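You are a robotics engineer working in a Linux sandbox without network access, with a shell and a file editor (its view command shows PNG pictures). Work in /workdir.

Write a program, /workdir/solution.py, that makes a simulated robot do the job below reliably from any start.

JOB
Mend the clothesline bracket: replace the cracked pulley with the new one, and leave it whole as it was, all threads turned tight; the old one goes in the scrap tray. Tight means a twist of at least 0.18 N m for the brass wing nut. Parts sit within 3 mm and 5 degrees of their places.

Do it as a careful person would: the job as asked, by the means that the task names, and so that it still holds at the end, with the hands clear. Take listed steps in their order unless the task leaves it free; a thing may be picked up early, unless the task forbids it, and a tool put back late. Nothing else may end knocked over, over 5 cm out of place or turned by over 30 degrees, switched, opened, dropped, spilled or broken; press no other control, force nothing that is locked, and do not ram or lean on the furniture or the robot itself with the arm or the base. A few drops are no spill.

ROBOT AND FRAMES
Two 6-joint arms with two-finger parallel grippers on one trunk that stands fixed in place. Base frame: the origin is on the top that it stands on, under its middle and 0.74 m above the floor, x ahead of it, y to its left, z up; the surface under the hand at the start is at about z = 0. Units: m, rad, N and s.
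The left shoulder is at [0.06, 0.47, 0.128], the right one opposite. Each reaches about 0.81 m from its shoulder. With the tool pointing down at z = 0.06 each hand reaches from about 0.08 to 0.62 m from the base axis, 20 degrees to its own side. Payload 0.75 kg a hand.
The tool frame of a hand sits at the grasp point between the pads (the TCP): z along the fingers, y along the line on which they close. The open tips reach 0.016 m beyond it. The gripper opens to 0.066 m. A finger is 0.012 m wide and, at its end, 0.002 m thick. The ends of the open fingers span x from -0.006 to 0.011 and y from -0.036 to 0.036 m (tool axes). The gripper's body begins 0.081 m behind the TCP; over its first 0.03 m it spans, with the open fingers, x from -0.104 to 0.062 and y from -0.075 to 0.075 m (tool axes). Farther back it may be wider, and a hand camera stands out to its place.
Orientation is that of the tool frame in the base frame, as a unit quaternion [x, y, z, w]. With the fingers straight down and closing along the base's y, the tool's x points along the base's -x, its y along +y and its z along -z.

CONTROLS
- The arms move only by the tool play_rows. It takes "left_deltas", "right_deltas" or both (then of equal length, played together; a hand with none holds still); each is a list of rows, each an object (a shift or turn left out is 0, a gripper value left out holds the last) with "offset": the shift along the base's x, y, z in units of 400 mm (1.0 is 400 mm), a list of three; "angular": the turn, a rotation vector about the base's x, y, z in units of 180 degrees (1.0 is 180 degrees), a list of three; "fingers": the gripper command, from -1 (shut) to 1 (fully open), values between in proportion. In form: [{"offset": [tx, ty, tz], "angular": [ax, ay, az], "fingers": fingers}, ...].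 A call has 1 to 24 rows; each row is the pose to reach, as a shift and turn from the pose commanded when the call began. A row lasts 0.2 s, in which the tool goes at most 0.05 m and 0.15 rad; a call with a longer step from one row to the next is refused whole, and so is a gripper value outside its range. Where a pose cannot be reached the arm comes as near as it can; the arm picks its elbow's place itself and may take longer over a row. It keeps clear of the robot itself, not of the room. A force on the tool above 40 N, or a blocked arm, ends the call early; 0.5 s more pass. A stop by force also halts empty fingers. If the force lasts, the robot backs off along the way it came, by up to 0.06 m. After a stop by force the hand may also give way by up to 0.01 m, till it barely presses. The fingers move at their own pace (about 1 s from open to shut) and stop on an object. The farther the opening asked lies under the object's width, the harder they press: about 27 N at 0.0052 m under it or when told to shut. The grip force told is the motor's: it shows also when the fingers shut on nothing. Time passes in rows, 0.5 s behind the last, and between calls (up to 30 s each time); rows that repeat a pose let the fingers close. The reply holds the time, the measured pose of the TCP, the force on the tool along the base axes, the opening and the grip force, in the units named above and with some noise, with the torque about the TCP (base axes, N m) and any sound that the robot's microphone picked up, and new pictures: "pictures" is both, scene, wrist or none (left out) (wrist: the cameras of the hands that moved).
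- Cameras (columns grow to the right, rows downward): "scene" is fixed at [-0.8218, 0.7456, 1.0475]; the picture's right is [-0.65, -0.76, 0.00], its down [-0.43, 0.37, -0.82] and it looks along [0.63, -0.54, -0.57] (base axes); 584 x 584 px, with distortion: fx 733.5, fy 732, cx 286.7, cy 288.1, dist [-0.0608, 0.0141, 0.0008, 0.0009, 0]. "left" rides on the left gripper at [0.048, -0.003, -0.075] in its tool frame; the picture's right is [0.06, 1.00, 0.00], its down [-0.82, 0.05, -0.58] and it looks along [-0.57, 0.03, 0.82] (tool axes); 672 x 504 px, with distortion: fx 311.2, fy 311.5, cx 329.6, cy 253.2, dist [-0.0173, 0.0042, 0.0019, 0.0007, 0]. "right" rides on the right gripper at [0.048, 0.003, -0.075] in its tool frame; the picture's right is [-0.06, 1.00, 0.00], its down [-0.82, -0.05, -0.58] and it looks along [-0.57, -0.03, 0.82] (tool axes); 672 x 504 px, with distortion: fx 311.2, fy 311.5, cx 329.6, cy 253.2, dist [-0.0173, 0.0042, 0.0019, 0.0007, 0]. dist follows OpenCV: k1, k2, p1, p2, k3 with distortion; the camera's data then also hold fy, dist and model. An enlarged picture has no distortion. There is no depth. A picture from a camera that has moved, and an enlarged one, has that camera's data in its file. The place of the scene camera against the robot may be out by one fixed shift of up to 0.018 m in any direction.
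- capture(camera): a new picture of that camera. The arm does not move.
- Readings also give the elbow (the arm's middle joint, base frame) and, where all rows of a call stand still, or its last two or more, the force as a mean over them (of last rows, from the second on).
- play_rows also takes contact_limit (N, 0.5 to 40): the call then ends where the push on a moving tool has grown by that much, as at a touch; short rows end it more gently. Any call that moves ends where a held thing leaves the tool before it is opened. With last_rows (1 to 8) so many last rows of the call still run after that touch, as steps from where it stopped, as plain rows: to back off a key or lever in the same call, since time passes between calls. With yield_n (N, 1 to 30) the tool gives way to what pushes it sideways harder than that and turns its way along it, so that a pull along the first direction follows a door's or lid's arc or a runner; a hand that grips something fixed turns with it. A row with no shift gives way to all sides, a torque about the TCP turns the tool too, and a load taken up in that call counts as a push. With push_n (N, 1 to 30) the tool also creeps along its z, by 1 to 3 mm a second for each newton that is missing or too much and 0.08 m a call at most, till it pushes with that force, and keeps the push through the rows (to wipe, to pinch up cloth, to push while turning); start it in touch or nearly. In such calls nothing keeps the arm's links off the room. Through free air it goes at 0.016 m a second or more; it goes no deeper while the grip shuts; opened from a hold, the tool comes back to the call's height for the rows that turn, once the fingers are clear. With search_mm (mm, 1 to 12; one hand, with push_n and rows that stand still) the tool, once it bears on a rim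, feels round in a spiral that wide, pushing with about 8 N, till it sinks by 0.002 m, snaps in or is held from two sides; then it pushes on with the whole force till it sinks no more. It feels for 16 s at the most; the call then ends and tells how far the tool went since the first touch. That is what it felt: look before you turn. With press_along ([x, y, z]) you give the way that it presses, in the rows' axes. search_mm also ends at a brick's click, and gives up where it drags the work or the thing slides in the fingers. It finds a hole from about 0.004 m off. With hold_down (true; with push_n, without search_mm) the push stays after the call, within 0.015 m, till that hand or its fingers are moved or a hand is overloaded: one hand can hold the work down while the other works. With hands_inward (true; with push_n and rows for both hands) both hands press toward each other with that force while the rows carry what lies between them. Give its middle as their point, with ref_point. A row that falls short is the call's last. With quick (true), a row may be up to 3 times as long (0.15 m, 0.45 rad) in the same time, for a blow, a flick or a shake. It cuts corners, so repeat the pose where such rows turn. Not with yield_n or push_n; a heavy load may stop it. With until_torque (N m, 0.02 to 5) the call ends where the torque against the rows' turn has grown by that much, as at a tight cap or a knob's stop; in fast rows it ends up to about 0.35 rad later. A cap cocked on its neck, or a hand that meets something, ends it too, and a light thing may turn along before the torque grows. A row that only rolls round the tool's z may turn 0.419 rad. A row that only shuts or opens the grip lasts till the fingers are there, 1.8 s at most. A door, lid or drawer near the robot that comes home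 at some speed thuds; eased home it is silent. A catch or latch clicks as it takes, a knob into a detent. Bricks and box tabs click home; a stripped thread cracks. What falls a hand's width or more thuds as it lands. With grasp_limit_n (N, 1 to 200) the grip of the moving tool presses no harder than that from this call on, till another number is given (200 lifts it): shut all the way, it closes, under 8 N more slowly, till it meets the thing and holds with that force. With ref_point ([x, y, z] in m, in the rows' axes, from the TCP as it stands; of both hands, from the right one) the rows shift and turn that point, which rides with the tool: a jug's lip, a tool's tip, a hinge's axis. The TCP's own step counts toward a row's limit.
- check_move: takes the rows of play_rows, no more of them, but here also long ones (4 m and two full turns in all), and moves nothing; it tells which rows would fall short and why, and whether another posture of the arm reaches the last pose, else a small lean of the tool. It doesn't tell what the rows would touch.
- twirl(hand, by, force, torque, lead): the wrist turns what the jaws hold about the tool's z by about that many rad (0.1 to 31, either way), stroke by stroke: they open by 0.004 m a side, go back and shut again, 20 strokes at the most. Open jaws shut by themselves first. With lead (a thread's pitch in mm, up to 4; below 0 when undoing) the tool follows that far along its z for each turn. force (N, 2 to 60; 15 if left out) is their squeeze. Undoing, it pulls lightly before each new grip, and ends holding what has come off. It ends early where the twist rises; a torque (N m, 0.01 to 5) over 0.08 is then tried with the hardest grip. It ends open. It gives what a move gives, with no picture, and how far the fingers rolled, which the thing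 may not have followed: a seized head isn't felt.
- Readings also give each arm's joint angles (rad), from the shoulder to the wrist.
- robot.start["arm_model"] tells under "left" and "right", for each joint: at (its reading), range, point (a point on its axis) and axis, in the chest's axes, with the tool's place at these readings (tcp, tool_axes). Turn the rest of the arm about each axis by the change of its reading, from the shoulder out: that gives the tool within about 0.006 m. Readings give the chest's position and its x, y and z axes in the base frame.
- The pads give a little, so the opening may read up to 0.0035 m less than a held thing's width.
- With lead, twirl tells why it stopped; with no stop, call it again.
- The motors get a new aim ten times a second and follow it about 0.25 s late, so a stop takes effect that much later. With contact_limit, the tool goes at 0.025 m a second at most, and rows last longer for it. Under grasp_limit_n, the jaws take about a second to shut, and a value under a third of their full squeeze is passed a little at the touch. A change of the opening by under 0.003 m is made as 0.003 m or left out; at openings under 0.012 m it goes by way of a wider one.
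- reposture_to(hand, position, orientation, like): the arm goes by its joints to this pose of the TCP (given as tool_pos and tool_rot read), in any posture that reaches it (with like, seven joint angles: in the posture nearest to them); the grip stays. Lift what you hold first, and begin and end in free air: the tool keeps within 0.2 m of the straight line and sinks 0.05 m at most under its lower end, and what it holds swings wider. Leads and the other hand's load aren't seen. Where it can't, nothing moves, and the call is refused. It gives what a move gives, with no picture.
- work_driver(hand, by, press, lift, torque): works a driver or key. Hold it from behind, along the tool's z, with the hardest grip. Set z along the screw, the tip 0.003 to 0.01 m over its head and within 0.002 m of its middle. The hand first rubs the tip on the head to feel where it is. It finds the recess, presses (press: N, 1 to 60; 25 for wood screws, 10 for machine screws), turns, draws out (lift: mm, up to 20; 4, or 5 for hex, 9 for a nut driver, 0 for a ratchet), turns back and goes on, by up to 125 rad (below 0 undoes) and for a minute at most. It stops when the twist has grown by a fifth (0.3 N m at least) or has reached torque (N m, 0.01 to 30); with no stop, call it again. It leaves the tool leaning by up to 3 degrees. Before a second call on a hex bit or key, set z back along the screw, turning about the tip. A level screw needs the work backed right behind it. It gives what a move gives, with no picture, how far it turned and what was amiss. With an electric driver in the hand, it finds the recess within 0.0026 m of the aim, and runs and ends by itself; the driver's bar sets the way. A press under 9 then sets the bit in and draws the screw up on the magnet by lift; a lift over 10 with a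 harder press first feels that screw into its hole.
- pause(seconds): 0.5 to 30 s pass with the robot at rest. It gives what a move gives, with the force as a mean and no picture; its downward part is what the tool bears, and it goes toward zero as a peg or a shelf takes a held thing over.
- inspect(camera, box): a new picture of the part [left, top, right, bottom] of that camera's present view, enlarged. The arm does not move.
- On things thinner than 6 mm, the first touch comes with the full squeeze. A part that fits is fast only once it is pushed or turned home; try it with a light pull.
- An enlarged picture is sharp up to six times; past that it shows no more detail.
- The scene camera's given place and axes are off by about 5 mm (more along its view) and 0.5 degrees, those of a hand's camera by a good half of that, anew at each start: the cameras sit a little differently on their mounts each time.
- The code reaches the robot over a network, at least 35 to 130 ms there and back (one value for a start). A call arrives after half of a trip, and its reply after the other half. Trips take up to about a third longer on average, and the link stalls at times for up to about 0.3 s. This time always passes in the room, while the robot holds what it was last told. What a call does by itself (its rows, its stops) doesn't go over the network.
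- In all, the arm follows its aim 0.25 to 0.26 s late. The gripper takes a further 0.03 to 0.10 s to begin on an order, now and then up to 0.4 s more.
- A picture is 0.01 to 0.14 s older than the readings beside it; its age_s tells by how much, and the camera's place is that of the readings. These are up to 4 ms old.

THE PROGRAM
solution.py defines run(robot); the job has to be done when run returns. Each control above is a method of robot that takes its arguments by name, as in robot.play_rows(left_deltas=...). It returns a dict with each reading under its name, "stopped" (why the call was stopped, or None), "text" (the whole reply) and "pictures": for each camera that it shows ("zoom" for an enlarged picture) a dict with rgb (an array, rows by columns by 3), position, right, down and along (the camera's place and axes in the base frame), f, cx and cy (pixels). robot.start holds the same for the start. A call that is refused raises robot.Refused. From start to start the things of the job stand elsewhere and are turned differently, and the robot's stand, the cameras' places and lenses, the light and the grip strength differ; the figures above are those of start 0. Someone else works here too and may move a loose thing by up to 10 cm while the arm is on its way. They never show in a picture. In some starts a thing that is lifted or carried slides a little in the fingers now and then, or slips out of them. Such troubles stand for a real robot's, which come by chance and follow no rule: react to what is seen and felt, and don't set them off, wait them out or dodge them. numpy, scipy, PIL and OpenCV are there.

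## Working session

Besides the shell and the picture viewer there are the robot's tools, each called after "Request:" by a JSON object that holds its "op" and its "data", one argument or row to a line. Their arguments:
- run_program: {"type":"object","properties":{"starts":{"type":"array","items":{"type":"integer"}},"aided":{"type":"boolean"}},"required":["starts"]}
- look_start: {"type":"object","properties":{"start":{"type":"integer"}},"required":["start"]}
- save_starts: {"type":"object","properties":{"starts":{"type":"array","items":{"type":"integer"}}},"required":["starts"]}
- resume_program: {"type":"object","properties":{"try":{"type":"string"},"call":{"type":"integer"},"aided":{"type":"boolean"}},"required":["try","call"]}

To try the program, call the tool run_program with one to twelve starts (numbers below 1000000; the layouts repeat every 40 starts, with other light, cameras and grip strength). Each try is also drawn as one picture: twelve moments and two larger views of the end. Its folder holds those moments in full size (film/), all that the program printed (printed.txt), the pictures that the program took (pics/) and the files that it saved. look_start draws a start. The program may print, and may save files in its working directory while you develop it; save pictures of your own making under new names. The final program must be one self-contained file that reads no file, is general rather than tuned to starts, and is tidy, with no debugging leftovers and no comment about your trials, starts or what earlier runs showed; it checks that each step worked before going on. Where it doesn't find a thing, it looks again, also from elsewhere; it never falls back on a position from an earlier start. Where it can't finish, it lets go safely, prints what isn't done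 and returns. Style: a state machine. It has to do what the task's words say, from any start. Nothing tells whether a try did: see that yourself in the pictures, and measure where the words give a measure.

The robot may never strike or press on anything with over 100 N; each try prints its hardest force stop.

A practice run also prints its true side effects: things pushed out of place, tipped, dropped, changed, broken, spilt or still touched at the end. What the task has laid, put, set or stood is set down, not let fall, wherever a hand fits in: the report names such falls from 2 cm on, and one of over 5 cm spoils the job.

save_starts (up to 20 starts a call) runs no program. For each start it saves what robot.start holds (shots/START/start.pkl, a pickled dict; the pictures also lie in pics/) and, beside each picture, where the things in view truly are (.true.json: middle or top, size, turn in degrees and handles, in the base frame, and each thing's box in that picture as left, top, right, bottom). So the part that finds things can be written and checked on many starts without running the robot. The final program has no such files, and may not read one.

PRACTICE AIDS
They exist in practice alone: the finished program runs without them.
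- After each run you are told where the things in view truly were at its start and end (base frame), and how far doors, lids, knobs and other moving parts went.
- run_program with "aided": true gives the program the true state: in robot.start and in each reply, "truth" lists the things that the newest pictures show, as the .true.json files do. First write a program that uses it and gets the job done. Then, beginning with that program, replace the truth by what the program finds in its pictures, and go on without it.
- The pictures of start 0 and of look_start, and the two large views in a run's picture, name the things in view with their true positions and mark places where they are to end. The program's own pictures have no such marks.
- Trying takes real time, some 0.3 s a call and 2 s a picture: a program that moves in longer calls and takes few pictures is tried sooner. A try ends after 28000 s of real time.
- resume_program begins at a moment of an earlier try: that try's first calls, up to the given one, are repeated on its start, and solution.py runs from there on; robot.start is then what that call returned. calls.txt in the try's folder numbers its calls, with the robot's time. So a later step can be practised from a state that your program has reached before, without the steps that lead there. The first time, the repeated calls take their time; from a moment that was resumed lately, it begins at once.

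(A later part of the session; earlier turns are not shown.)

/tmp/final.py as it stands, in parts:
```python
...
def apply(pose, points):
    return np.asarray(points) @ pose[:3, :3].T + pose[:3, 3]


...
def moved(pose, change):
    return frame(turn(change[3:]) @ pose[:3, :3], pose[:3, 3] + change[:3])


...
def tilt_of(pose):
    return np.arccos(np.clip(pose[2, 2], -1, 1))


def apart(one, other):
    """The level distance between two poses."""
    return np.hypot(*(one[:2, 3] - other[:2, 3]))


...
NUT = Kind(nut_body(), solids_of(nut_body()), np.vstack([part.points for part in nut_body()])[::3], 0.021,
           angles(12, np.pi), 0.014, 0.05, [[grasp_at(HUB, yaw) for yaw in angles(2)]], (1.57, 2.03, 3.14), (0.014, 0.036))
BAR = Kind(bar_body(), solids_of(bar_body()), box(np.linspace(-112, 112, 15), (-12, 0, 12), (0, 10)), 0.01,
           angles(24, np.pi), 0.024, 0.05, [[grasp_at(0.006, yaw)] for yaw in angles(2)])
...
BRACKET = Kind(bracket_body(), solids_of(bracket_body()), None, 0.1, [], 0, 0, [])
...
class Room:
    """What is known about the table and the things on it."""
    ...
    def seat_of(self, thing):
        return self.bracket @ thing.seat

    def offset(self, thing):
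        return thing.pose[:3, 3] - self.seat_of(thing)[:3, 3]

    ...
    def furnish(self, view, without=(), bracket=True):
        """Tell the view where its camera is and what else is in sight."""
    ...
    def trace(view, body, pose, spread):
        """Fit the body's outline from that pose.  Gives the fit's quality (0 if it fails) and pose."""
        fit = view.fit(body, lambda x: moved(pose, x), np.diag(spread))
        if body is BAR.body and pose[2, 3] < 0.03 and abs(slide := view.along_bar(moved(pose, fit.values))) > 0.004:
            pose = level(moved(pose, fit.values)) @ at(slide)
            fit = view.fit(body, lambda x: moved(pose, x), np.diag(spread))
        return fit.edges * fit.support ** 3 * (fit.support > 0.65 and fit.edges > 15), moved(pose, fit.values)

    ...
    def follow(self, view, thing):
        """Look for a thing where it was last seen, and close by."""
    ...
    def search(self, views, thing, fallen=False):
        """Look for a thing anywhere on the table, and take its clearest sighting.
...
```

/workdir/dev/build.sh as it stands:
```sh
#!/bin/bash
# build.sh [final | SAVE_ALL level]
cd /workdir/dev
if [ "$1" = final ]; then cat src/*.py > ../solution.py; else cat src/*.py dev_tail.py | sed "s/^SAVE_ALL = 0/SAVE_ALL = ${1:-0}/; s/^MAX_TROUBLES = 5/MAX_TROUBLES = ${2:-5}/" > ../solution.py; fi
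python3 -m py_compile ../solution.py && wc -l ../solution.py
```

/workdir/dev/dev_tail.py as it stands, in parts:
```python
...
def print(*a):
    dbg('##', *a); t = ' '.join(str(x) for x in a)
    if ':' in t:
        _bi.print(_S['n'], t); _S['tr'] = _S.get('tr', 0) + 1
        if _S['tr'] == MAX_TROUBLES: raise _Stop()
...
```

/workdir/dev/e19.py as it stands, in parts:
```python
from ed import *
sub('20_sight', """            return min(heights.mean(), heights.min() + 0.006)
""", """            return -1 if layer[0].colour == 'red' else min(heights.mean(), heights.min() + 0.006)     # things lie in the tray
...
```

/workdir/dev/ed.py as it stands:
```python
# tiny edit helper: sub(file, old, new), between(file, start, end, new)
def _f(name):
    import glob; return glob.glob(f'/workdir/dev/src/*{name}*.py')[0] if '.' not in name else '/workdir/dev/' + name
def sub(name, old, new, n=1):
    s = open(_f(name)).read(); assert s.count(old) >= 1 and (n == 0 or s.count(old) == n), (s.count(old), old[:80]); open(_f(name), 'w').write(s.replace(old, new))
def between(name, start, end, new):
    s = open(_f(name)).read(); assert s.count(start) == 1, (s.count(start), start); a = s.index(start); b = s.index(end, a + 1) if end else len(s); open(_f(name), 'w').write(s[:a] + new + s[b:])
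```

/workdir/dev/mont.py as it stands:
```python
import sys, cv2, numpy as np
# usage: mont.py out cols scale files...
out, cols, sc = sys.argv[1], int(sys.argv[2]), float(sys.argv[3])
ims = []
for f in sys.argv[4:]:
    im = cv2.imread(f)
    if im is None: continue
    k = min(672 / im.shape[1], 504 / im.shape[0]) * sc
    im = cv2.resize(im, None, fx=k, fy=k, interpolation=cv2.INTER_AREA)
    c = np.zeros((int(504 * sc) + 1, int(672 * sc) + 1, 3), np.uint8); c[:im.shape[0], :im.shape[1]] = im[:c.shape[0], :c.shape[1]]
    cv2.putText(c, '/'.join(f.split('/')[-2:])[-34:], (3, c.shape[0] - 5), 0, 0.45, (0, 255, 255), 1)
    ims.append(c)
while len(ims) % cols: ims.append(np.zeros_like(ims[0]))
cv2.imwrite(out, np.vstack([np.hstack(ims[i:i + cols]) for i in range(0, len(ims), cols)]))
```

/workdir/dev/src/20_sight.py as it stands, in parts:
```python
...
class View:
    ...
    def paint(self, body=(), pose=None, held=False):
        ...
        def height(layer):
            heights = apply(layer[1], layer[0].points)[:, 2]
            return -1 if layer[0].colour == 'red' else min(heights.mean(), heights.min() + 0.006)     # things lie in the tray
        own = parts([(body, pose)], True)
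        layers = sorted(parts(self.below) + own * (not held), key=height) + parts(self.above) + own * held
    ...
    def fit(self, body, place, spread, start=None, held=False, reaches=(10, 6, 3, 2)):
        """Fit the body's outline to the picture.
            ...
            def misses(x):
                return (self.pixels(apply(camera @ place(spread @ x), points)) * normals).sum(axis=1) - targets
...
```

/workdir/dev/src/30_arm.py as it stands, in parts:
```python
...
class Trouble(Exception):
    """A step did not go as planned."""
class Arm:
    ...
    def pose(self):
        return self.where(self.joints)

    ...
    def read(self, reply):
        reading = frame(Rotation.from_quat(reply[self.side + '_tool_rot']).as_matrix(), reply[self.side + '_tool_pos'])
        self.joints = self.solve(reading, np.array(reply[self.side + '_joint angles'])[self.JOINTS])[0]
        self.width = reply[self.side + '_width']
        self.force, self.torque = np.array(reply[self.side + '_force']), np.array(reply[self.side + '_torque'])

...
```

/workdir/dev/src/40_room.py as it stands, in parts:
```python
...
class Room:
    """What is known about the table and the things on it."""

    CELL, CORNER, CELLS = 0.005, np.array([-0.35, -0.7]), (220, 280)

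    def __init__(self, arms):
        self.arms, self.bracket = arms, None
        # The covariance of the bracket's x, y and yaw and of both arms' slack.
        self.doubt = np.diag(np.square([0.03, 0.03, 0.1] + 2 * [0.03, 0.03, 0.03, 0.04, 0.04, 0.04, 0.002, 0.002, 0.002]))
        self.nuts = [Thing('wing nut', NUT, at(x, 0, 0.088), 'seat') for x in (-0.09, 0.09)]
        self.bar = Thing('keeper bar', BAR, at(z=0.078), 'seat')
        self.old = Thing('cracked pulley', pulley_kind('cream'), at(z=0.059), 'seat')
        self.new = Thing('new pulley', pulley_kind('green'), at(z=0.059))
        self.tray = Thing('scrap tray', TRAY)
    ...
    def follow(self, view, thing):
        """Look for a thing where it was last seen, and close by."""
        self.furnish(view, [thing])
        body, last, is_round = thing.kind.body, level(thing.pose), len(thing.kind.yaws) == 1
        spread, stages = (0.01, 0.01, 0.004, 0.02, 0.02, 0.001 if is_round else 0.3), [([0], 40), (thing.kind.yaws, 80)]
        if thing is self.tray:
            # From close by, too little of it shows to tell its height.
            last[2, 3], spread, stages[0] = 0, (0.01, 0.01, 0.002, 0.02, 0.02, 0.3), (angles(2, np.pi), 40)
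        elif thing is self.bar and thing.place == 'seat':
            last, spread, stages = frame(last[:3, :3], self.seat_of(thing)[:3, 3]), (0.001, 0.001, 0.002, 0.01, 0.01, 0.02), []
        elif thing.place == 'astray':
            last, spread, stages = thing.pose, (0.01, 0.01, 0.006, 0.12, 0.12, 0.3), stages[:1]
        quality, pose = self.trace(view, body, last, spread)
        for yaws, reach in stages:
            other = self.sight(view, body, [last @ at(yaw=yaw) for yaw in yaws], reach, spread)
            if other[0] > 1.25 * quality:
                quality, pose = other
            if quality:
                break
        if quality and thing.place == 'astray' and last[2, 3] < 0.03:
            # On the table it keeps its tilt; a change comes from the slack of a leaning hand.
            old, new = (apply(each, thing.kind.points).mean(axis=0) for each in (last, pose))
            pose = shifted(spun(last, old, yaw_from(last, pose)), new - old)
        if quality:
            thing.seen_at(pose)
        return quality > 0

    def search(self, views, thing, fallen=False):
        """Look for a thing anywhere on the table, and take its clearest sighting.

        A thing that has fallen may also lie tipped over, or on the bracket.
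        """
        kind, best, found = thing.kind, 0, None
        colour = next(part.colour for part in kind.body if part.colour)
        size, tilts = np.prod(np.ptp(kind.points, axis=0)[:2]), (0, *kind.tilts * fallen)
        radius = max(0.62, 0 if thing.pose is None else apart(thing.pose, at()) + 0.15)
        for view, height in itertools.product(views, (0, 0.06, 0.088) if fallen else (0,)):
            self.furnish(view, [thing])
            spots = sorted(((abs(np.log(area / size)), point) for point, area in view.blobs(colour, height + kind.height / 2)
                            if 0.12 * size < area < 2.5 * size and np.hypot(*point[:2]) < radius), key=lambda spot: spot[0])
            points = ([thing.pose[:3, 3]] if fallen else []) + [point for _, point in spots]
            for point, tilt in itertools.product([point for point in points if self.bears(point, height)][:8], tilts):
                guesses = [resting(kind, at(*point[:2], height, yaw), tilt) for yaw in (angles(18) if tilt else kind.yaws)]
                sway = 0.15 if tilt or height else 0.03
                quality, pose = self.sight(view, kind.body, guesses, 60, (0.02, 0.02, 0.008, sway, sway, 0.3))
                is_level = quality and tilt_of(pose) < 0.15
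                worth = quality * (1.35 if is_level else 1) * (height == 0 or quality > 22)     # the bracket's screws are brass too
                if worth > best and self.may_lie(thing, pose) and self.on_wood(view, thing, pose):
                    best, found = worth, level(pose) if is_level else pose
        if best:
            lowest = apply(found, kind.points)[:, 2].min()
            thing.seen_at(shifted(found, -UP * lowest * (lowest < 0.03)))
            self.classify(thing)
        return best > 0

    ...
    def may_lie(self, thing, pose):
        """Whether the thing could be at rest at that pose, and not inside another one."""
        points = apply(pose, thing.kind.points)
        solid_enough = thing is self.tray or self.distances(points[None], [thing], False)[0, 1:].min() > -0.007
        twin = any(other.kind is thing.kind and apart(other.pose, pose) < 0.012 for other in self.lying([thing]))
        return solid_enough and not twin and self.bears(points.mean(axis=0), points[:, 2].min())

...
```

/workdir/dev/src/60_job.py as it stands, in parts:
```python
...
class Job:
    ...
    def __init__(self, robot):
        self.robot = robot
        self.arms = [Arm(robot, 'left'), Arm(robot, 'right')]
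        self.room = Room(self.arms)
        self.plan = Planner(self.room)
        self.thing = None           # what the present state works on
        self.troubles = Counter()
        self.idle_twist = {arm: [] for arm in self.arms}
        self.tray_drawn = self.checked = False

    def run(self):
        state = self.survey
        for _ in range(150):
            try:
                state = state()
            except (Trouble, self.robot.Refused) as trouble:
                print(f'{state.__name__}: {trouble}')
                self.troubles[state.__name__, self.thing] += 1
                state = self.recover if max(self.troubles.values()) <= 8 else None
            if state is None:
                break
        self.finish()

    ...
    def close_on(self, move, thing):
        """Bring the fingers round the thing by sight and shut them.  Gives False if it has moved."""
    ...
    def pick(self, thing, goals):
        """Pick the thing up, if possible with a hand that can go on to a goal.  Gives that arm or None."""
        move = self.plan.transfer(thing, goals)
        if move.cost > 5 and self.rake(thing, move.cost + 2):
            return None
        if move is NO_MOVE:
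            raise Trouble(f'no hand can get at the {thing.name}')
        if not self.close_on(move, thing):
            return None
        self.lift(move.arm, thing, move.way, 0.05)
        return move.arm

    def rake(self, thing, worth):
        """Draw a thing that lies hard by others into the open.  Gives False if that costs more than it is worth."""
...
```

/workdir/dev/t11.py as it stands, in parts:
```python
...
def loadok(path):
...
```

```bash
cd /workdir/runs/043_start308; awk -v a=140 -v b=185 '$1>=a && $1<=b' dbg.txt | cut -c1-210 | grep -v "route\|align"
```

```text
 141  290.2    twist 3.22 Tz -0.14 F [-0.8, 0.6, 0.8] w 0.0125 j7 -0.41
 142  291.1    shift [0.0, 0.0, 7.0] -> [0.1, -0.6, 1.1] F [0.9, 4.0, -10.3] w 0.0127 True
 145  294.1    shift [0.0, 0.0, 28.0] -> [-0.8, -1.8, 21.0] F [0.3, 0.2, -3.0] w 0.0505 True
 147  300.4    settle 1 [198.0, -199.7, 114.5] y85 t0.0 [-0.2, -0.6, -0.7] F [0.3, 0.4, -1.1]
 148  300.4   follow wing nut True ['0.88/106', '0.88/106'] [198.2, -197.5, 95.1] y66 t0.8 d [0.0, -0.0, 0.5] tool [2.7, 0.0, 18.8] 
 150  308.1    twist 3.22 Tz -0.09 F [-0.6, -1.0, -1.5] w 0.0125 j7 -0.41
 151  308.9    shift [0.0, 0.0, 7.0] -> [-0.6, 0.1, 3.6] F [0.2, 1.7, -4.1] w 0.0125 True
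 152  309.9    shift [0.0, 0.0, 4.0] -> [-0.3, -1.2, 2.4] F [0.8, 1.3, -3.0] w 0.0125 True
 153  310.7    shift [0.0, 0.0, 4.0] -> [-0.3, -1.3, 2.9] F [0.4, 0.0, -4.1] w 0.0125 True
 154  312.5    play right 5 {'contact_limit': 22} [185.1, -192.1, 155.2] F [0.3, 1.5, -3.8] Tz -0.06 w 0.0125 
 154  312.5    shift [0.0, 0.0, 30.0] -> [-0.4, 0.7, 29.4] F [0.3, 1.5, -3.8] w 0.0125 True
 155  312.5   hold wing nut True ['0.85/102'] [2.2, -0.1, 19.7] y21 t-0.2 w 0.0125 at [197.0, -198.7, 134.4] y-112 t3.1 
 156  312.5  plan put right 0.43 [76.6, -153.6, 19.7] y-69 t-0.2 [0. 0. 1.] 0.1s
 159  317.0    play right 3 {} [68.4, -153.4, 75.6] F [0.7, 0.8, 2.5] Tz 0.0 w 0.0 ['stopped in row 3 (right hand): the held thing left the tool; the commanded pose is now the measured one']
 159  317.0 ## unscrew: the wing nut slipped in the fingers
 161  320.2    rise in tool axes [2.7, 1.0, -44.3] F [-0.1, -0.1, -3.3]
 161  320.2 ## find wing nut
 165  325.0   search wing nut True table 0.21/12 [79.5, -157.9, 0.0] y-91 t0.0 
 169  340.0   search wing nut True table 0.27/23 [79.6, -157.7, 0.0] y-92 t0.0 
 169  340.0 ## unscrew wing nut
 170  340.0  plan strokes right 2.88 [202.0, -17.6, 108.0] y179 t-0.0 [0. 0. 1.] 0.5s
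 173  355.8   follow wing nut True ['0.86/75', '0.86/75'] [200.3, -16.5, 86.9] y90 t0.6 d [0.3, 0.1, -1.1] tool [1.6, 3.0, 94.3] 
 177  369.0    settle 3 [200.3, -18.8, 134.0] y90 t0.0 [-0.6, -0.1, -2.1] F [-0.9, -0.2, -2.8]
 178  369.0   follow wing nut True ['0.82/96', '0.94/96'] [200.0, -16.4, 88.6] y89 t0.3 d [-0.3, -0.1, 1.7] tool [2.0, -0.9, 43.2] 
 180  377.0    settle 2 [199.9, -18.7, 108.6] y89 t-0.0 [0.1, -0.8, -0.9] F [-0.8, -1.2, -1.8]
 181  377.0   follow wing nut True ['0.98/119', '0.98/119'] [200.1, -16.0, 89.1] y89 t0.5 d [0.1, 0.3, 0.5] tool [3.3, -0.0, 18.4] 
 182  381.1    settle 1 [200.1, -18.3, 109.1] y89 t0.0 [0.3, 0.5, 0.5] F [-0.6, -0.9, -0.1]
 183  381.1   follow wing nut True ['0.98/114', '0.98/114'] [200.1, -16.0, 89.0] y89 t0.6 d [-0.0, 0.0, -0.1] tool [1.9, -0.4, 20.5] 
 185  389.2    twist 3.14 Tz -0.16 F [-1.6, -2.1, -0.4] w 0.0133 j7 -0.24
```

```bash
cd /workdir/runs/043_start304; python3 /workdir/dev/mont.py /tmp/m.png 2 0.9 v0533_search.jpg v0537_search.jpg v0541_search.jpg v0561_search.jpg
```

```text
(no output)
```

View /tmp/m.png

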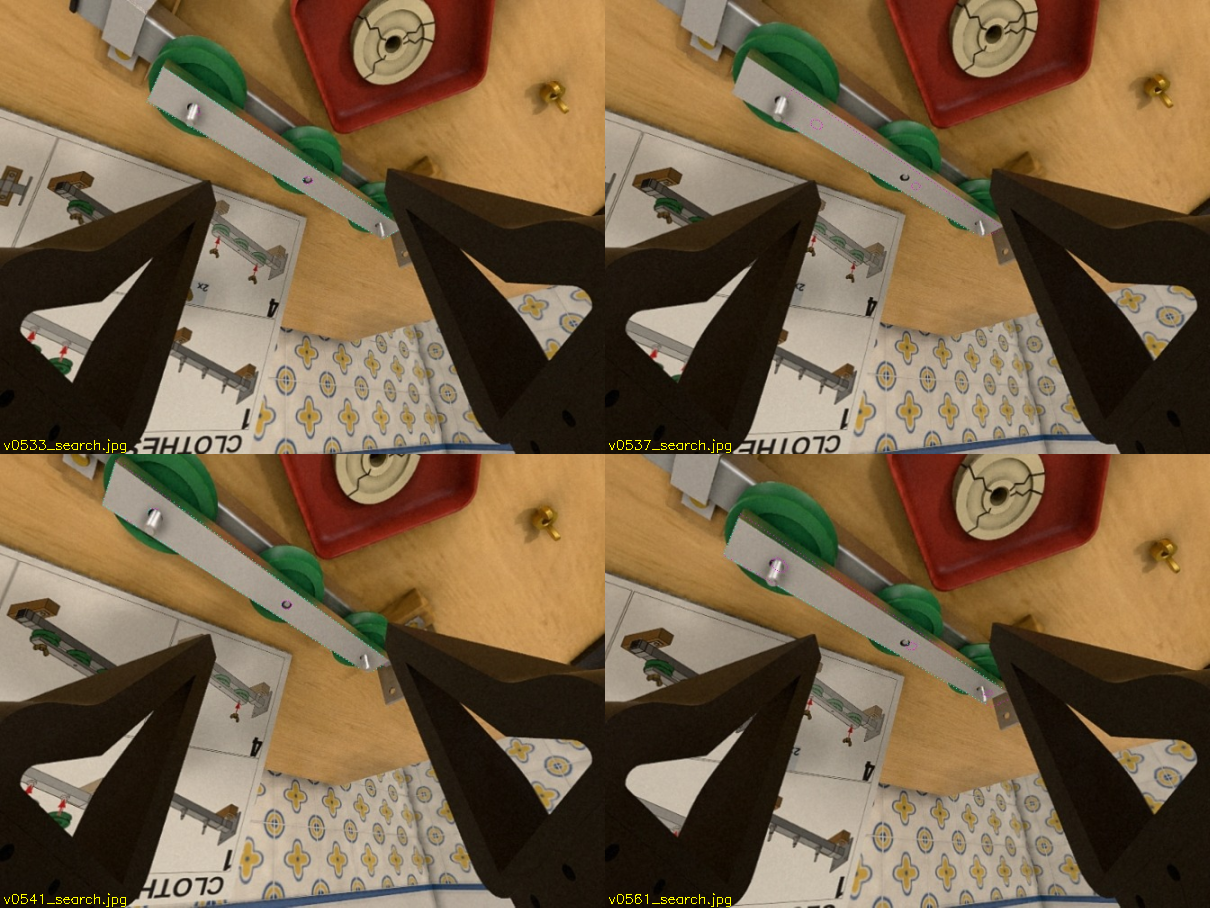

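```bash
cd /workdir/dev; python3 - <<'E'
import sys; sys.path.insert(0,'/workdir/dev')
from ed import *
sub('20_sight', '''            heights = apply(layer[1], layer[0].points)[:, 2]
            return -1 if layer[0].colour == 'red' else min(heights.mean(), heights.min() + 0.006)     # things lie in the tray
''', '''            """Things lie in the tray and wing nuts on the bar, even where their heights are guessed too low."""
            colour, heights = layer[0].colour, apply(layer[1], layer[0].points)[:, 2]
            raised = 0.02 * (colour == 'brass' and heights.min() > 0.07)
            return -1 if colour == 'red' else min(heights.mean(), heights.min() + 0.006) + raised
''')
sub('40_room', '''    CELL, CORNER, CELLS = 0.005, np.array([-0.35, -0.7]), (220, 280)
''', '''    CELL, CORNER, CELLS = 0.005, np.array([-0.35, -0.7]), (220, 280)
    ON_STUDS = (0.001, 0.001, 0.002, 0.01, 0.01, 0.02)      # the play of the bar on its seat
''')
sub('40_room', "self.seat_of(thing)[:3, 3]), (0.001, 0.001, 0.002, 0.01, 0.01, 0.02), []", "self.seat_of(thing)[:3, 3]), self.ON_STUDS, []")
sub('40_room', '''        for view, height in itertools.product(views, (0, 0.06, 0.088) if fallen else (0,)):
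''', '''        if fallen and thing is self.bar:
            self.furnish(views[0], [thing])
            quality, found = self.trace(views[0], kind.body, self.seat_of(thing), self.ON_STUDS)
            best = 2 * quality
        for view, height in itertools.product(views, (0, 0.06, 0.088) if fallen else (0,)):
''')
sub('40_room', '''        return solid_enough and not twin and self.bears''', '''        impaled = thing.kind is NUT and pose[2, 3] > 0.07 and apart(pose, self.seat_of(thing)) < 0.006 and tilt_of(pose) > 1
        return solid_enough and not twin and not impaled and self.bears''')
sub('60_job', '''        if not self.close_on(move, thing):
            return None
''', '''        if not self.close_on(move, thing):
            self.misses[thing] += 1
            if self.misses[thing] % 4 == 0:
                raise Trouble(f'the {thing.name} does not stay in its place')
            return None
''')
sub('60_job', "        self.troubles = Counter()\n", "        self.troubles, self.misses = Counter(), Counter()\n")
sub('60_job', "for _ in range(150):", "for _ in range(200):")
E
cat > t27.py <<'E'
exec(open("/workdir/dev/t23.py").read().rsplit("if __name__", 1)[0])
def room_of(v):
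    room = Room([]); room.furnish = lambda *a, **k: None; room.bracket = [w for b, w in v.below if len(b) == len(BRACKET.body)][0]
    for o in room.things: o.place = None
    return room
for n in ('v0533_search', 'v0537_search', 'v0541_search', 'v0545_search', 'v0553_search', 'v0561_search', 'v0489_search'):
    v, body, where, held, d = loadok('043_start304/' + n); room = room_of(v); th = room.bar; th.pose = where
    f = v.fit(BAR.body, lambda x: moved(room.seat_of(th), x), np.diag(room.ON_STUDS))
    print(n, round(f.support, 2), f.edges, room.search([v], th, True), th.place, room.offset(th) * 1e3)
for n in ('v0040_follow_FAIL', 'v0044_search', 'v0048_search', 'v0060_follow', 'v0738_follow'):
    v, body, where, held, d = loadok('043_start305/' + n); room = room_of(v); th = min(room.nuts, key=lambda t: apart(room.seat_of(t), where)); th.pose, th.place = room.seat_of(th), 'seat'
    f = v.fit(NUT.body, lambda x: moved(th.pose, x), np.diag((0.01, 0.01, 0.004, 0.02, 0.02, 0.3)))
    print(n, round(f.support, 2), f.edges, room.follow(v, th), room.offset(th) * 1e3, room.search([v], th, True), th.place, room.offset(th) * 1e3, round(np.degrees(tilt_of(th.pose))))
E
python3 t27.py
```

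```text
v0533_search 0.95 165 True seat [0.8279 2.5678 4.035 ]
v0537_search 0.97 178 True seat [-0.552  -0.556   0.6995]
v0541_search 0.94 192 True seat [-0.8165 -0.798   0.1297]
v0545_search 0.96 185 True seat [-0.487  -0.5675  0.5891]
v0553_search 0.96 181 True seat [-0.418  -0.5802  0.5123]
v0561_search 0.97 185 True seat [-0.5339 -0.5334  0.6447]
v0489_search 0.0 0 True table [ 178.1918 -408.2952  -78.    ]
v0040_follow_FAIL 0.91 70 True [ 1.5954  0.3295 -4.4606] True seat [ 2.0598  0.1052 -4.74  ] 0
v0044_search 0.88 63 True [ 1.6702  0.3401 -4.9475] True seat [ 3.0296  0.4078 -5.4709] 0
v0048_search 0.89 63 True [ 1.6768  0.3813 -4.6189] True seat [ 2.0533  0.3465 -4.2822] 0
v0060_follow 0.97 66 True [-0.8128  0.5808 -3.4437] True seat [-1.0505  0.4411 -4.1058] 0
v0738_follow 0.91 72 True [ 1.487   0.3566 -3.9023] True seat [ 1.9147  0.2543 -4.1071] 0
```

```bash
cd /workdir/dev; ./build.sh 1 8; cp -r src src_ctx10b
```

```text
1812 ../solution.py
```

Request:
{"op": "run_program", "data": {
  "starts": [312,313,314,315,316,317,318,319,320,321,323,324]
}}

```text
start 312: the program ran to its end; ended at 1596 s after 820 calls; force stops 0; side effects: none; picture: runs/044_start312/film.png
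truly, at the start (base frame, m): pulley middle [0.205, 0.065, 0.068], turned 90.0 degrees; pulley middle [0.013, 0.207, 0.009], turned 62.0 degrees; pulley middle [0.205, 0.245, 0.068], turned 90.0 degrees; keeper bar middle [0.205, 0.155, 0.083], turned 90.0 degrees; brass wing nut middle [0.205, 0.065, 0.099], turned 90.0 degrees; brass wing nut middle [0.205, 0.245, 0.099], turned 90.0 degrees; cracked pulley middle [0.205, 0.155, 0.068], turned 90.0 degrees; scrap tray top [0.17, -0.145, 0.004], turned 94.0 degrees
truly, at the end (base frame, m): pulley middle [0.205, 0.065, 0.068], turned 90.0 degrees; pulley middle [0.205, 0.155, 0.068], turned 121.0 degrees; pulley middle [0.205, 0.245, 0.068], turned 90.0 degrees; keeper bar middle [0.205, 0.156, 0.083], turned 90.0 degrees; brass wing nut middle [0.205, 0.065, 0.099], turned -128.0 degrees; brass wing nut middle [0.205, 0.245, 0.099], turned -126.0 degrees; cracked pulley middle [0.172, -0.153, 0.013], turned 4.0 degrees; scrap tray top [0.17, -0.151, 0.004], turned 94.0 degrees; scrap tray middle [0.17, -0.151, 0.014], turned 94.0 degrees
820 Done: the bracket is mended.
calls 820 time 1595.5

start 313: the program ran to its end; ended at 1743 s after 858 calls; force stops 0; side effects: none; picture: runs/044_start313/film.png
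truly, at the start (base frame, m): pulley middle [0.295, -0.015, 0.068], turned -90.0 degrees; pulley middle [0.214, -0.373, 0.009], turned 157.0 degrees; pulley middle [0.295, -0.195, 0.068], turned -90.0 degrees; keeper bar middle [0.295, -0.105, 0.083], turned -90.0 degrees; brass wing nut middle [0.295, -0.015, 0.099], turned -90.0 degrees; brass wing nut middle [0.295, -0.195, 0.099], turned -90.0 degrees; cracked pulley middle [0.295, -0.105, 0.068], turned -90.0 degrees; scrap tray top [0.33, 0.195, 0.004], turned -86.0 degrees; scrap tray middle [0.33, 0.195, 0.014], turned -86.0 degrees; leaflet middle [0.628, -0.004, 0.133], turned -81.0 degrees
truly, at the end (base frame, m): pulley middle [0.295, -0.015, 0.068], turned -90.0 degrees; pulley middle [0.295, -0.105, 0.068], turned 44.0 degrees; pulley middle [0.295, -0.195, 0.068], turned -90.0 degrees; keeper bar middle [0.295, -0.105, 0.083], turned -90.0 degrees; brass wing nut middle [0.295, -0.015, 0.099], turned 49.0 degrees; brass wing nut middle [0.295, -0.195, 0.099], turned 36.0 degrees; cracked pulley middle [0.329, 0.199, 0.013], turned 3.0 degrees; scrap tray top [0.33, 0.197, 0.004], turned -86.0 degrees; scrap tray middle [0.33, 0.197, 0.014], turned -86.0 degrees
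858 Done: the bracket is mended.
calls 858 time 1742.8

start 314: the program ran to its end; ended at 1754 s after 874 calls; force stops 0; side effects: none; picture: runs/044_start314/film.png
truly, at the start (base frame, m): pulley middle [0.205, -0.085, 0.068], turned 90.0 degrees; pulley middle [0.223, 0.234, 0.009], turned 84.0 degrees; pulley middle [0.205, 0.095, 0.068], turned 90.0 degrees; keeper bar middle [0.205, 0.005, 0.083], turned 90.0 degrees; brass wing nut middle [0.205, -0.085, 0.099], turned 90.0 degrees; brass wing nut middle [0.205, 0.095, 0.099], turned 90.0 degrees; cracked pulley middle [0.205, 0.005, 0.068], turned 90.0 degrees; scrap tray middle [0.158, 0.002, 0.014], turned -154.0 degrees
truly, at the end (base frame, m): pulley middle [0.205, -0.085, 0.068], turned 90.0 degrees; pulley middle [0.205, 0.005, 0.068], turned 105.0 degrees; pulley middle [0.205, 0.095, 0.068], turned 90.0 degrees; keeper bar middle [0.204, 0.006, 0.083], turned 90.0 degrees; brass wing nut middle [0.205, -0.085, 0.099], turned -130.0 degrees; brass wing nut middle [0.205, 0.095, 0.099], turned -126.0 degrees; cracked pulley middle [0.146, -0.007, 0.013], turned 4.0 degrees; scrap tray top [0.158, 0.002, 0.004], turned -154.0 degrees
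874 Done: the bracket is mended.
calls 874 time 1754.1

start 315: the program ran to its end; ended at 1658 s after 838 calls; force stops 0; side effects: none; picture: runs/044_start315/film.png
truly, at the start (base frame, m): pulley middle [0.295, -0.015, 0.068], turned -90.0 degrees; pulley middle [0.188, 0.025, 0.009], turned 173.0 degrees; pulley middle [0.295, -0.195, 0.068], turned -90.0 degrees; keeper bar middle [0.295, -0.105, 0.083], turned -90.0 degrees; brass wing nut middle [0.295, -0.015, 0.099], turned -90.0 degrees; brass wing nut middle [0.295, -0.195, 0.099], turned -90.0 degrees; cracked pulley middle [0.295, -0.105, 0.068], turned -90.0 degrees; scrap tray top [0.33, 0.195, 0.004], turned -86.0 degrees; scrap tray middle [0.33, 0.195, 0.014], turned -86.0 degrees; leaflet middle [0.59, -0.065, 0.133], turned -103.0 degrees
truly, at the end (base frame, m): pulley middle [0.295, -0.015, 0.068], turned -90.0 degrees; pulley middle [0.295, -0.105, 0.068], turned -119.0 degrees; pulley middle [0.295, -0.195, 0.068], turned -90.0 degrees; keeper bar middle [0.296, -0.104, 0.083], turned -90.0 degrees; brass wing nut middle [0.295, -0.015, 0.099], turned 37.0 degrees; brass wing nut middle [0.295, -0.195, 0.099], turned 49.0 degrees; cracked pulley middle [0.329, 0.202, 0.013], turned 4.0 degrees; scrap tray top [0.329, 0.201, 0.004], turned -86.0 degrees; scrap tray middle [0.329, 0.201, 0.014], turned -86.0 degrees
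838 Done: the bracket is mended.
calls 838 time 1658.0

start 316: the program ran to its end; ended at 1768 s after 901 calls; force stops 0; side effects: none; picture: runs/044_start316/film.png
truly, at the start (base frame, m): pulley middle [0.195, -0.015, 0.068], turned -90.0 degrees; pulley middle [0.145, -0.024, 0.009], turned 161.0 degrees; pulley middle [0.195, -0.195, 0.068], turned -90.0 degrees; keeper bar middle [0.195, -0.105, 0.083], turned -90.0 degrees; brass wing nut middle [0.195, -0.015, 0.099], turned -90.0 degrees; brass wing nut middle [0.195, -0.195, 0.099], turned -90.0 degrees; cracked pulley middle [0.195, -0.105, 0.068], turned -90.0 degrees; scrap tray top [0.23, 0.195, 0.004], turned -86.0 degrees; scrap tray middle [0.23, 0.195, 0.014], turned -86.0 degrees; leaflet middle [0.507, -0.202, 0.133], turned -75.0 degrees
truly, at the end (base frame, m): pulley middle [0.195, -0.015, 0.068], turned -90.0 degrees; pulley middle [0.195, -0.104, 0.068], turned 153.0 degrees; pulley middle [0.195, -0.195, 0.068], turned -90.0 degrees; keeper bar middle [0.195, -0.105, 0.083], turned -90.0 degrees; brass wing nut middle [0.195, -0.015, 0.099], turned 55.0 degrees; brass wing nut middle [0.195, -0.195, 0.099], turned 51.0 degrees; cracked pulley middle [0.231, 0.201, 0.013], turned -175.0 degrees; scrap tray top [0.229, 0.198, 0.004], turned -86.0 degrees; scrap tray middle [0.229, 0.198, 0.014], turned -86.0 degrees; leaflet middle [0.507, -0.202, 0.133], turned -75.0 degrees
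408 mount: the new pulley is not where it was
901 Done: the bracket is mended.
calls 901 time 1768.0

start 317: the program ran to its end; ended at 1734 s after 856 calls; force stops 0; side effects: none; picture: runs/044_start317/film.png
truly, at the start (base frame, m): pulley middle [0.295, -0.015, 0.068], turned -90.0 degrees; pulley middle [0.11, -0.001, 0.009], turned 149.0 degrees; pulley middle [0.295, -0.195, 0.068], turned -90.0 degrees; keeper bar middle [0.295, -0.105, 0.083], turned -90.0 degrees; brass wing nut middle [0.295, -0.015, 0.099], turned -90.0 degrees; brass wing nut middle [0.295, -0.195, 0.099], turned -90.0 degrees; cracked pulley middle [0.295, -0.105, 0.068], turned -90.0 degrees; scrap tray top [0.33, 0.195, 0.004], turned -86.0 degrees; scrap tray middle [0.33, 0.195, 0.014], turned -86.0 degrees; leaflet middle [0.552, -0.226, 0.133], turned -75.0 degrees
truly, at the end (base frame, m): pulley middle [0.295, -0.015, 0.068], turned -90.0 degrees; pulley middle [0.295, -0.104, 0.068], turned -162.0 degrees; pulley middle [0.295, -0.195, 0.068], turned -90.0 degrees; keeper bar middle [0.296, -0.104, 0.083], turned -90.0 degrees; brass wing nut middle [0.295, -0.015, 0.099], turned 54.0 degrees; brass wing nut middle [0.295, -0.195, 0.099], turned 51.0 degrees; cracked pulley middle [0.33, 0.201, 0.013], turned 3.0 degrees; scrap tray top [0.33, 0.199, 0.004], turned -86.0 degrees; scrap tray middle [0.33, 0.199, 0.014], turned -86.0 degrees; leaflet middle [0.552, -0.226, 0.133], turned -75.0 degrees
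856 Done: the bracket is mended.
calls 856 time 1734.1

start 318: the program ran to its end; ended at 1678 s after 836 calls; force stops 0; side effects: none; picture: runs/044_start318/film.png
truly, at the start (base frame, m): pulley middle [0.195, -0.015, 0.068], turned -90.0 degrees; pulley middle [0.045, -0.296, 0.009], turned 179.0 degrees; pulley middle [0.195, -0.195, 0.068], turned -90.0 degrees; keeper bar middle [0.195, -0.105, 0.083], turned -90.0 degrees; brass wing nut middle [0.195, -0.015, 0.099], turned -90.0 degrees; brass wing nut middle [0.195, -0.195, 0.099], turned -90.0 degrees; cracked pulley middle [0.195, -0.105, 0.068], turned -90.0 degrees; scrap tray top [0.23, 0.195, 0.004], turned -86.0 degrees; leaflet middle [0.478, -0.198, 0.133], turned -80.0 degrees; scrap tray middle [0.23, 0.195, 0.014], turned -86.0 degrees
truly, at the end (base frame, m): pulley middle [0.195, -0.015, 0.068], turned -90.0 degrees; pulley middle [0.195, -0.105, 0.068], turned 180.0 degrees; pulley middle [0.195, -0.195, 0.068], turned -90.0 degrees; keeper bar middle [0.195, -0.106, 0.083], turned -90.0 degrees; brass wing nut middle [0.195, -0.015, 0.099], turned -128.0 degrees; brass wing nut middle [0.195, -0.195, 0.099], turned 50.0 degrees; cracked pulley middle [0.233, 0.195, 0.013], turned -176.0 degrees; scrap tray top [0.23, 0.195, 0.004], turned -86.0 degrees; scrap tray middle [0.23, 0.195, 0.014], turned -86.0 degrees; leaflet middle [0.478, -0.198, 0.133], turned -80.0 degrees
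328 lay_aside: the keeper bar slipped in the fingers
836 Done: the bracket is mended.
calls 836 time 1677.5

start 319: the program ran to its end; ended at 1983 s after 937 calls; force stops 0; side effects: none; picture: runs/044_start319/film.png
truly, at the start (base frame, m): pulley middle [0.195, -0.015, 0.068], turned -90.0 degrees; pulley middle [0.052, -0.305, 0.009], turned 56.0 degrees; pulley middle [0.195, -0.195, 0.068], turned -90.0 degrees; keeper bar middle [0.195, -0.105, 0.083], turned -90.0 degrees; brass wing nut middle [0.195, -0.015, 0.099], turned -90.0 degrees; brass wing nut middle [0.195, -0.195, 0.099], turned -90.0 degrees; cracked pulley middle [0.195, -0.105, 0.068], turned -90.0 degrees; scrap tray top [0.23, 0.195, 0.004], turned -86.0 degrees; leaflet middle [0.54, -0.059, 0.133], turned -101.0 degrees; scrap tray middle [0.23, 0.195, 0.014], turned -86.0 degrees
truly, at the end (base frame, m): pulley middle [0.195, -0.015, 0.068], turned -90.0 degrees; pulley middle [0.195, -0.105, 0.068], turned 55.0 degrees; pulley middle [0.195, -0.195, 0.068], turned -90.0 degrees; keeper bar middle [0.196, -0.105, 0.083], turned -90.0 degrees; brass wing nut middle [0.195, -0.015, 0.099], turned -123.0 degrees; brass wing nut middle [0.195, -0.195, 0.099], turned 44.0 degrees; cracked pulley middle [0.231, 0.2, 0.013], turned -175.0 degrees; scrap tray top [0.23, 0.195, 0.004], turned -86.0 degrees; scrap tray middle [0.23, 0.195, 0.014], turned -86.0 degrees
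937 Done: the bracket is mended.
calls 937 time 1982.1

start 320: the program ran to its end; ended at 1701 s after 858 calls; force stops 0; side effects: none; picture: runs/044_start320/film.png
truly, at the start (base frame, m): pulley middle [0.195, -0.015, 0.068], turned -90.0 degrees; pulley middle [0.234, -0.331, 0.009], turned -114.0 degrees; pulley middle [0.195, -0.195, 0.068], turned -90.0 degrees; keeper bar middle [0.195, -0.105, 0.083], turned -90.0 degrees; brass wing nut middle [0.195, -0.015, 0.099], turned -90.0 degrees; brass wing nut middle [0.195, -0.195, 0.099], turned -90.0 degrees; cracked pulley middle [0.195, -0.105, 0.068], turned -90.0 degrees; scrap tray top [0.23, 0.195, 0.004], turned -86.0 degrees; leaflet middle [0.492, -0.033, 0.133], turned -73.0 degrees; scrap tray middle [0.23, 0.195, 0.014], turned -86.0 degrees
truly, at the end (base frame, m): pulley middle [0.195, -0.015, 0.068], turned -90.0 degrees; pulley middle [0.195, -0.104, 0.068], turned -161.0 degrees; pulley middle [0.195, -0.195, 0.068], turned -90.0 degrees; keeper bar middle [0.194, -0.106, 0.083], turned -90.0 degrees; brass wing nut middle [0.195, -0.015, 0.099], turned -141.0 degrees; brass wing nut middle [0.195, -0.195, 0.099], turned 51.0 degrees; cracked pulley middle [0.229, 0.201, 0.013], turned -175.0 degrees; scrap tray top [0.229, 0.2, 0.004], turned -86.0 degrees; scrap tray middle [0.229, 0.2, 0.014], turned -86.0 degrees
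858 Done: the bracket is mended.
calls 858 time 1700.9

start 321: the program ran to its end; ended at 1741 s after 838 calls; force stops 0; side effects: none; picture: runs/044_start321/film.png
truly, at the start (base frame, m): pulley middle [0.195, -0.015, 0.068], turned -90.0 degrees; pulley middle [0.233, -0.379, 0.009], turned 146.0 degrees; pulley middle [0.195, -0.195, 0.068], turned -90.0 degrees; keeper bar middle [0.195, -0.105, 0.083], turned -90.0 degrees; brass wing nut middle [0.195, -0.015, 0.099], turned -90.0 degrees; brass wing nut middle [0.195, -0.195, 0.099], turned -90.0 degrees; cracked pulley middle [0.195, -0.105, 0.068], turned -90.0 degrees; scrap tray top [0.23, 0.195, 0.004], turned -86.0 degrees; leaflet middle [0.452, -0.192, 0.133], turned -96.0 degrees; scrap tray middle [0.23, 0.195, 0.014], turned -86.0 degrees
truly, at the end (base frame, m): pulley middle [0.195, -0.015, 0.068], turned -90.0 degrees; pulley middle [0.195, -0.105, 0.068], turned 164.0 degrees; pulley middle [0.195, -0.195, 0.068], turned -90.0 degrees; keeper bar middle [0.196, -0.104, 0.083], turned -90.0 degrees; brass wing nut middle [0.195, -0.015, 0.099], turned -129.0 degrees; brass wing nut middle [0.195, -0.195, 0.099], turned 49.0 degrees; cracked pulley middle [0.228, 0.203, 0.013], turned -175.0 degrees; scrap tray top [0.229, 0.2, 0.004], turned -86.0 degrees; scrap tray middle [0.229, 0.2, 0.014], turned -86.0 degrees; leaflet middle [0.461, -0.191, 0.133], turned -94.0 degrees
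838 Done: the bracket is mended.
calls 838 time 1740.9

start 323: the program ran to its end; ended at 1740 s after 873 calls; force stops 0; side effects: none; picture: runs/044_start323/film.png
truly, at the start (base frame, m): pulley middle [0.155, -0.035, 0.068], turned 90.0 degrees; pulley middle [0.235, 0.372, 0.009], turned 14.0 degrees; pulley middle [0.155, 0.145, 0.068], turned 90.0 degrees; keeper bar middle [0.155, 0.055, 0.083], turned 90.0 degrees; brass wing nut middle [0.155, -0.035, 0.099], turned 90.0 degrees; brass wing nut middle [0.155, 0.145, 0.099], turned 90.0 degrees; cracked pulley middle [0.155, 0.055, 0.068], turned 90.0 degrees; scrap tray top [0.12, -0.245, 0.004], turned 94.0 degrees; scrap tray middle [0.12, -0.245, 0.014], turned 94.0 degrees
truly, at the end (base frame, m): pulley middle [0.155, -0.035, 0.068], turned 90.0 degrees; pulley middle [0.155, 0.055, 0.068], turned 107.0 degrees; pulley middle [0.155, 0.145, 0.068], turned 90.0 degrees; keeper bar middle [0.154, 0.056, 0.083], turned 90.0 degrees; brass wing nut middle [0.155, -0.035, 0.099], turned -127.0 degrees; brass wing nut middle [0.155, 0.145, 0.099], turned -129.0 degrees; cracked pulley middle [0.12, -0.245, 0.013], turned -176.0 degrees; scrap tray top [0.12, -0.245, 0.004], turned 94.0 degrees; scrap tray middle [0.12, -0.245, 0.014], turned 94.0 degrees
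873 Done: the bracket is mended.
calls 873 time 1739.8

start 324: the program ran to its end; ended at 1844 s after 866 calls; force stops 0; side effects: none; picture: runs/044_start324/film.png
truly, at the start (base frame, m): pulley middle [0.105, -0.035, 0.068], turned 90.0 degrees; pulley middle [0.22, 0.351, 0.009], turned -81.0 degrees; pulley middle [0.105, 0.145, 0.068], turned 90.0 degrees; keeper bar middle [0.105, 0.055, 0.083], turned 90.0 degrees; brass wing nut middle [0.105, -0.035, 0.099], turned 90.0 degrees; brass wing nut middle [0.105, 0.145, 0.099], turned 90.0 degrees; cracked pulley middle [0.105, 0.055, 0.068], turned 90.0 degrees; scrap tray top [0.07, -0.245, 0.004], turned 94.0 degrees; scrap tray middle [0.07, -0.245, 0.014], turned 94.0 degrees
truly, at the end (base frame, m): pulley middle [0.105, -0.035, 0.068], turned 90.0 degrees; pulley middle [0.106, 0.055, 0.068], turned 101.0 degrees; pulley middle [0.105, 0.145, 0.068], turned 90.0 degrees; keeper bar middle [0.105, 0.055, 0.083], turned 90.0 degrees; brass wing nut middle [0.105, -0.035, 0.099], turned 51.0 degrees; brass wing nut middle [0.105, 0.145, 0.099], turned -134.0 degrees; cracked pulley middle [0.07, -0.253, 0.013], turned 162.0 degrees; scrap tray top [0.07, -0.249, 0.004], turned 94.0 degrees; scrap tray middle [0.07, -0.249, 0.014], turned 94.0 degrees
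866 Done: the bracket is mended.
calls 866 time 1843.7
```

```bash
cd /workdir/dev; cat build.sh; wc -l src/*; ls /workdir/runs | tail -15; diff -r src src_ctx10b && echo same
```

```text
#!/bin/bash
# build.sh [final | SAVE_ALL level]
cd /workdir/dev
if [ "$1" = final ]; then cat src/*.py > ../solution.py; else cat src/*.py dev_tail.py | sed "s/^SAVE_ALL = 0/SAVE_ALL = ${1:-0}/; s/^MAX_TROUBLES = 5/MAX_TROUBLES = ${2:-5}/" > ../solution.py; fi
python3 -m py_compile ../solution.py && wc -l ../solution.py
   96 src/00_head.py
  131 src/10_shapes.py
  231 src/20_sight.py
  228 src/30_arm.py
  291 src/40_room.py
  211 src/50_plan.py
  507 src/60_job.py
 1695 total
043_start322
043_start336
043_start337
044_start312
044_start313
044_start314
044_start315
044_start316
044_start317
044_start318
044_start319
044_start320
044_start321
044_start323
044_start324
same
```

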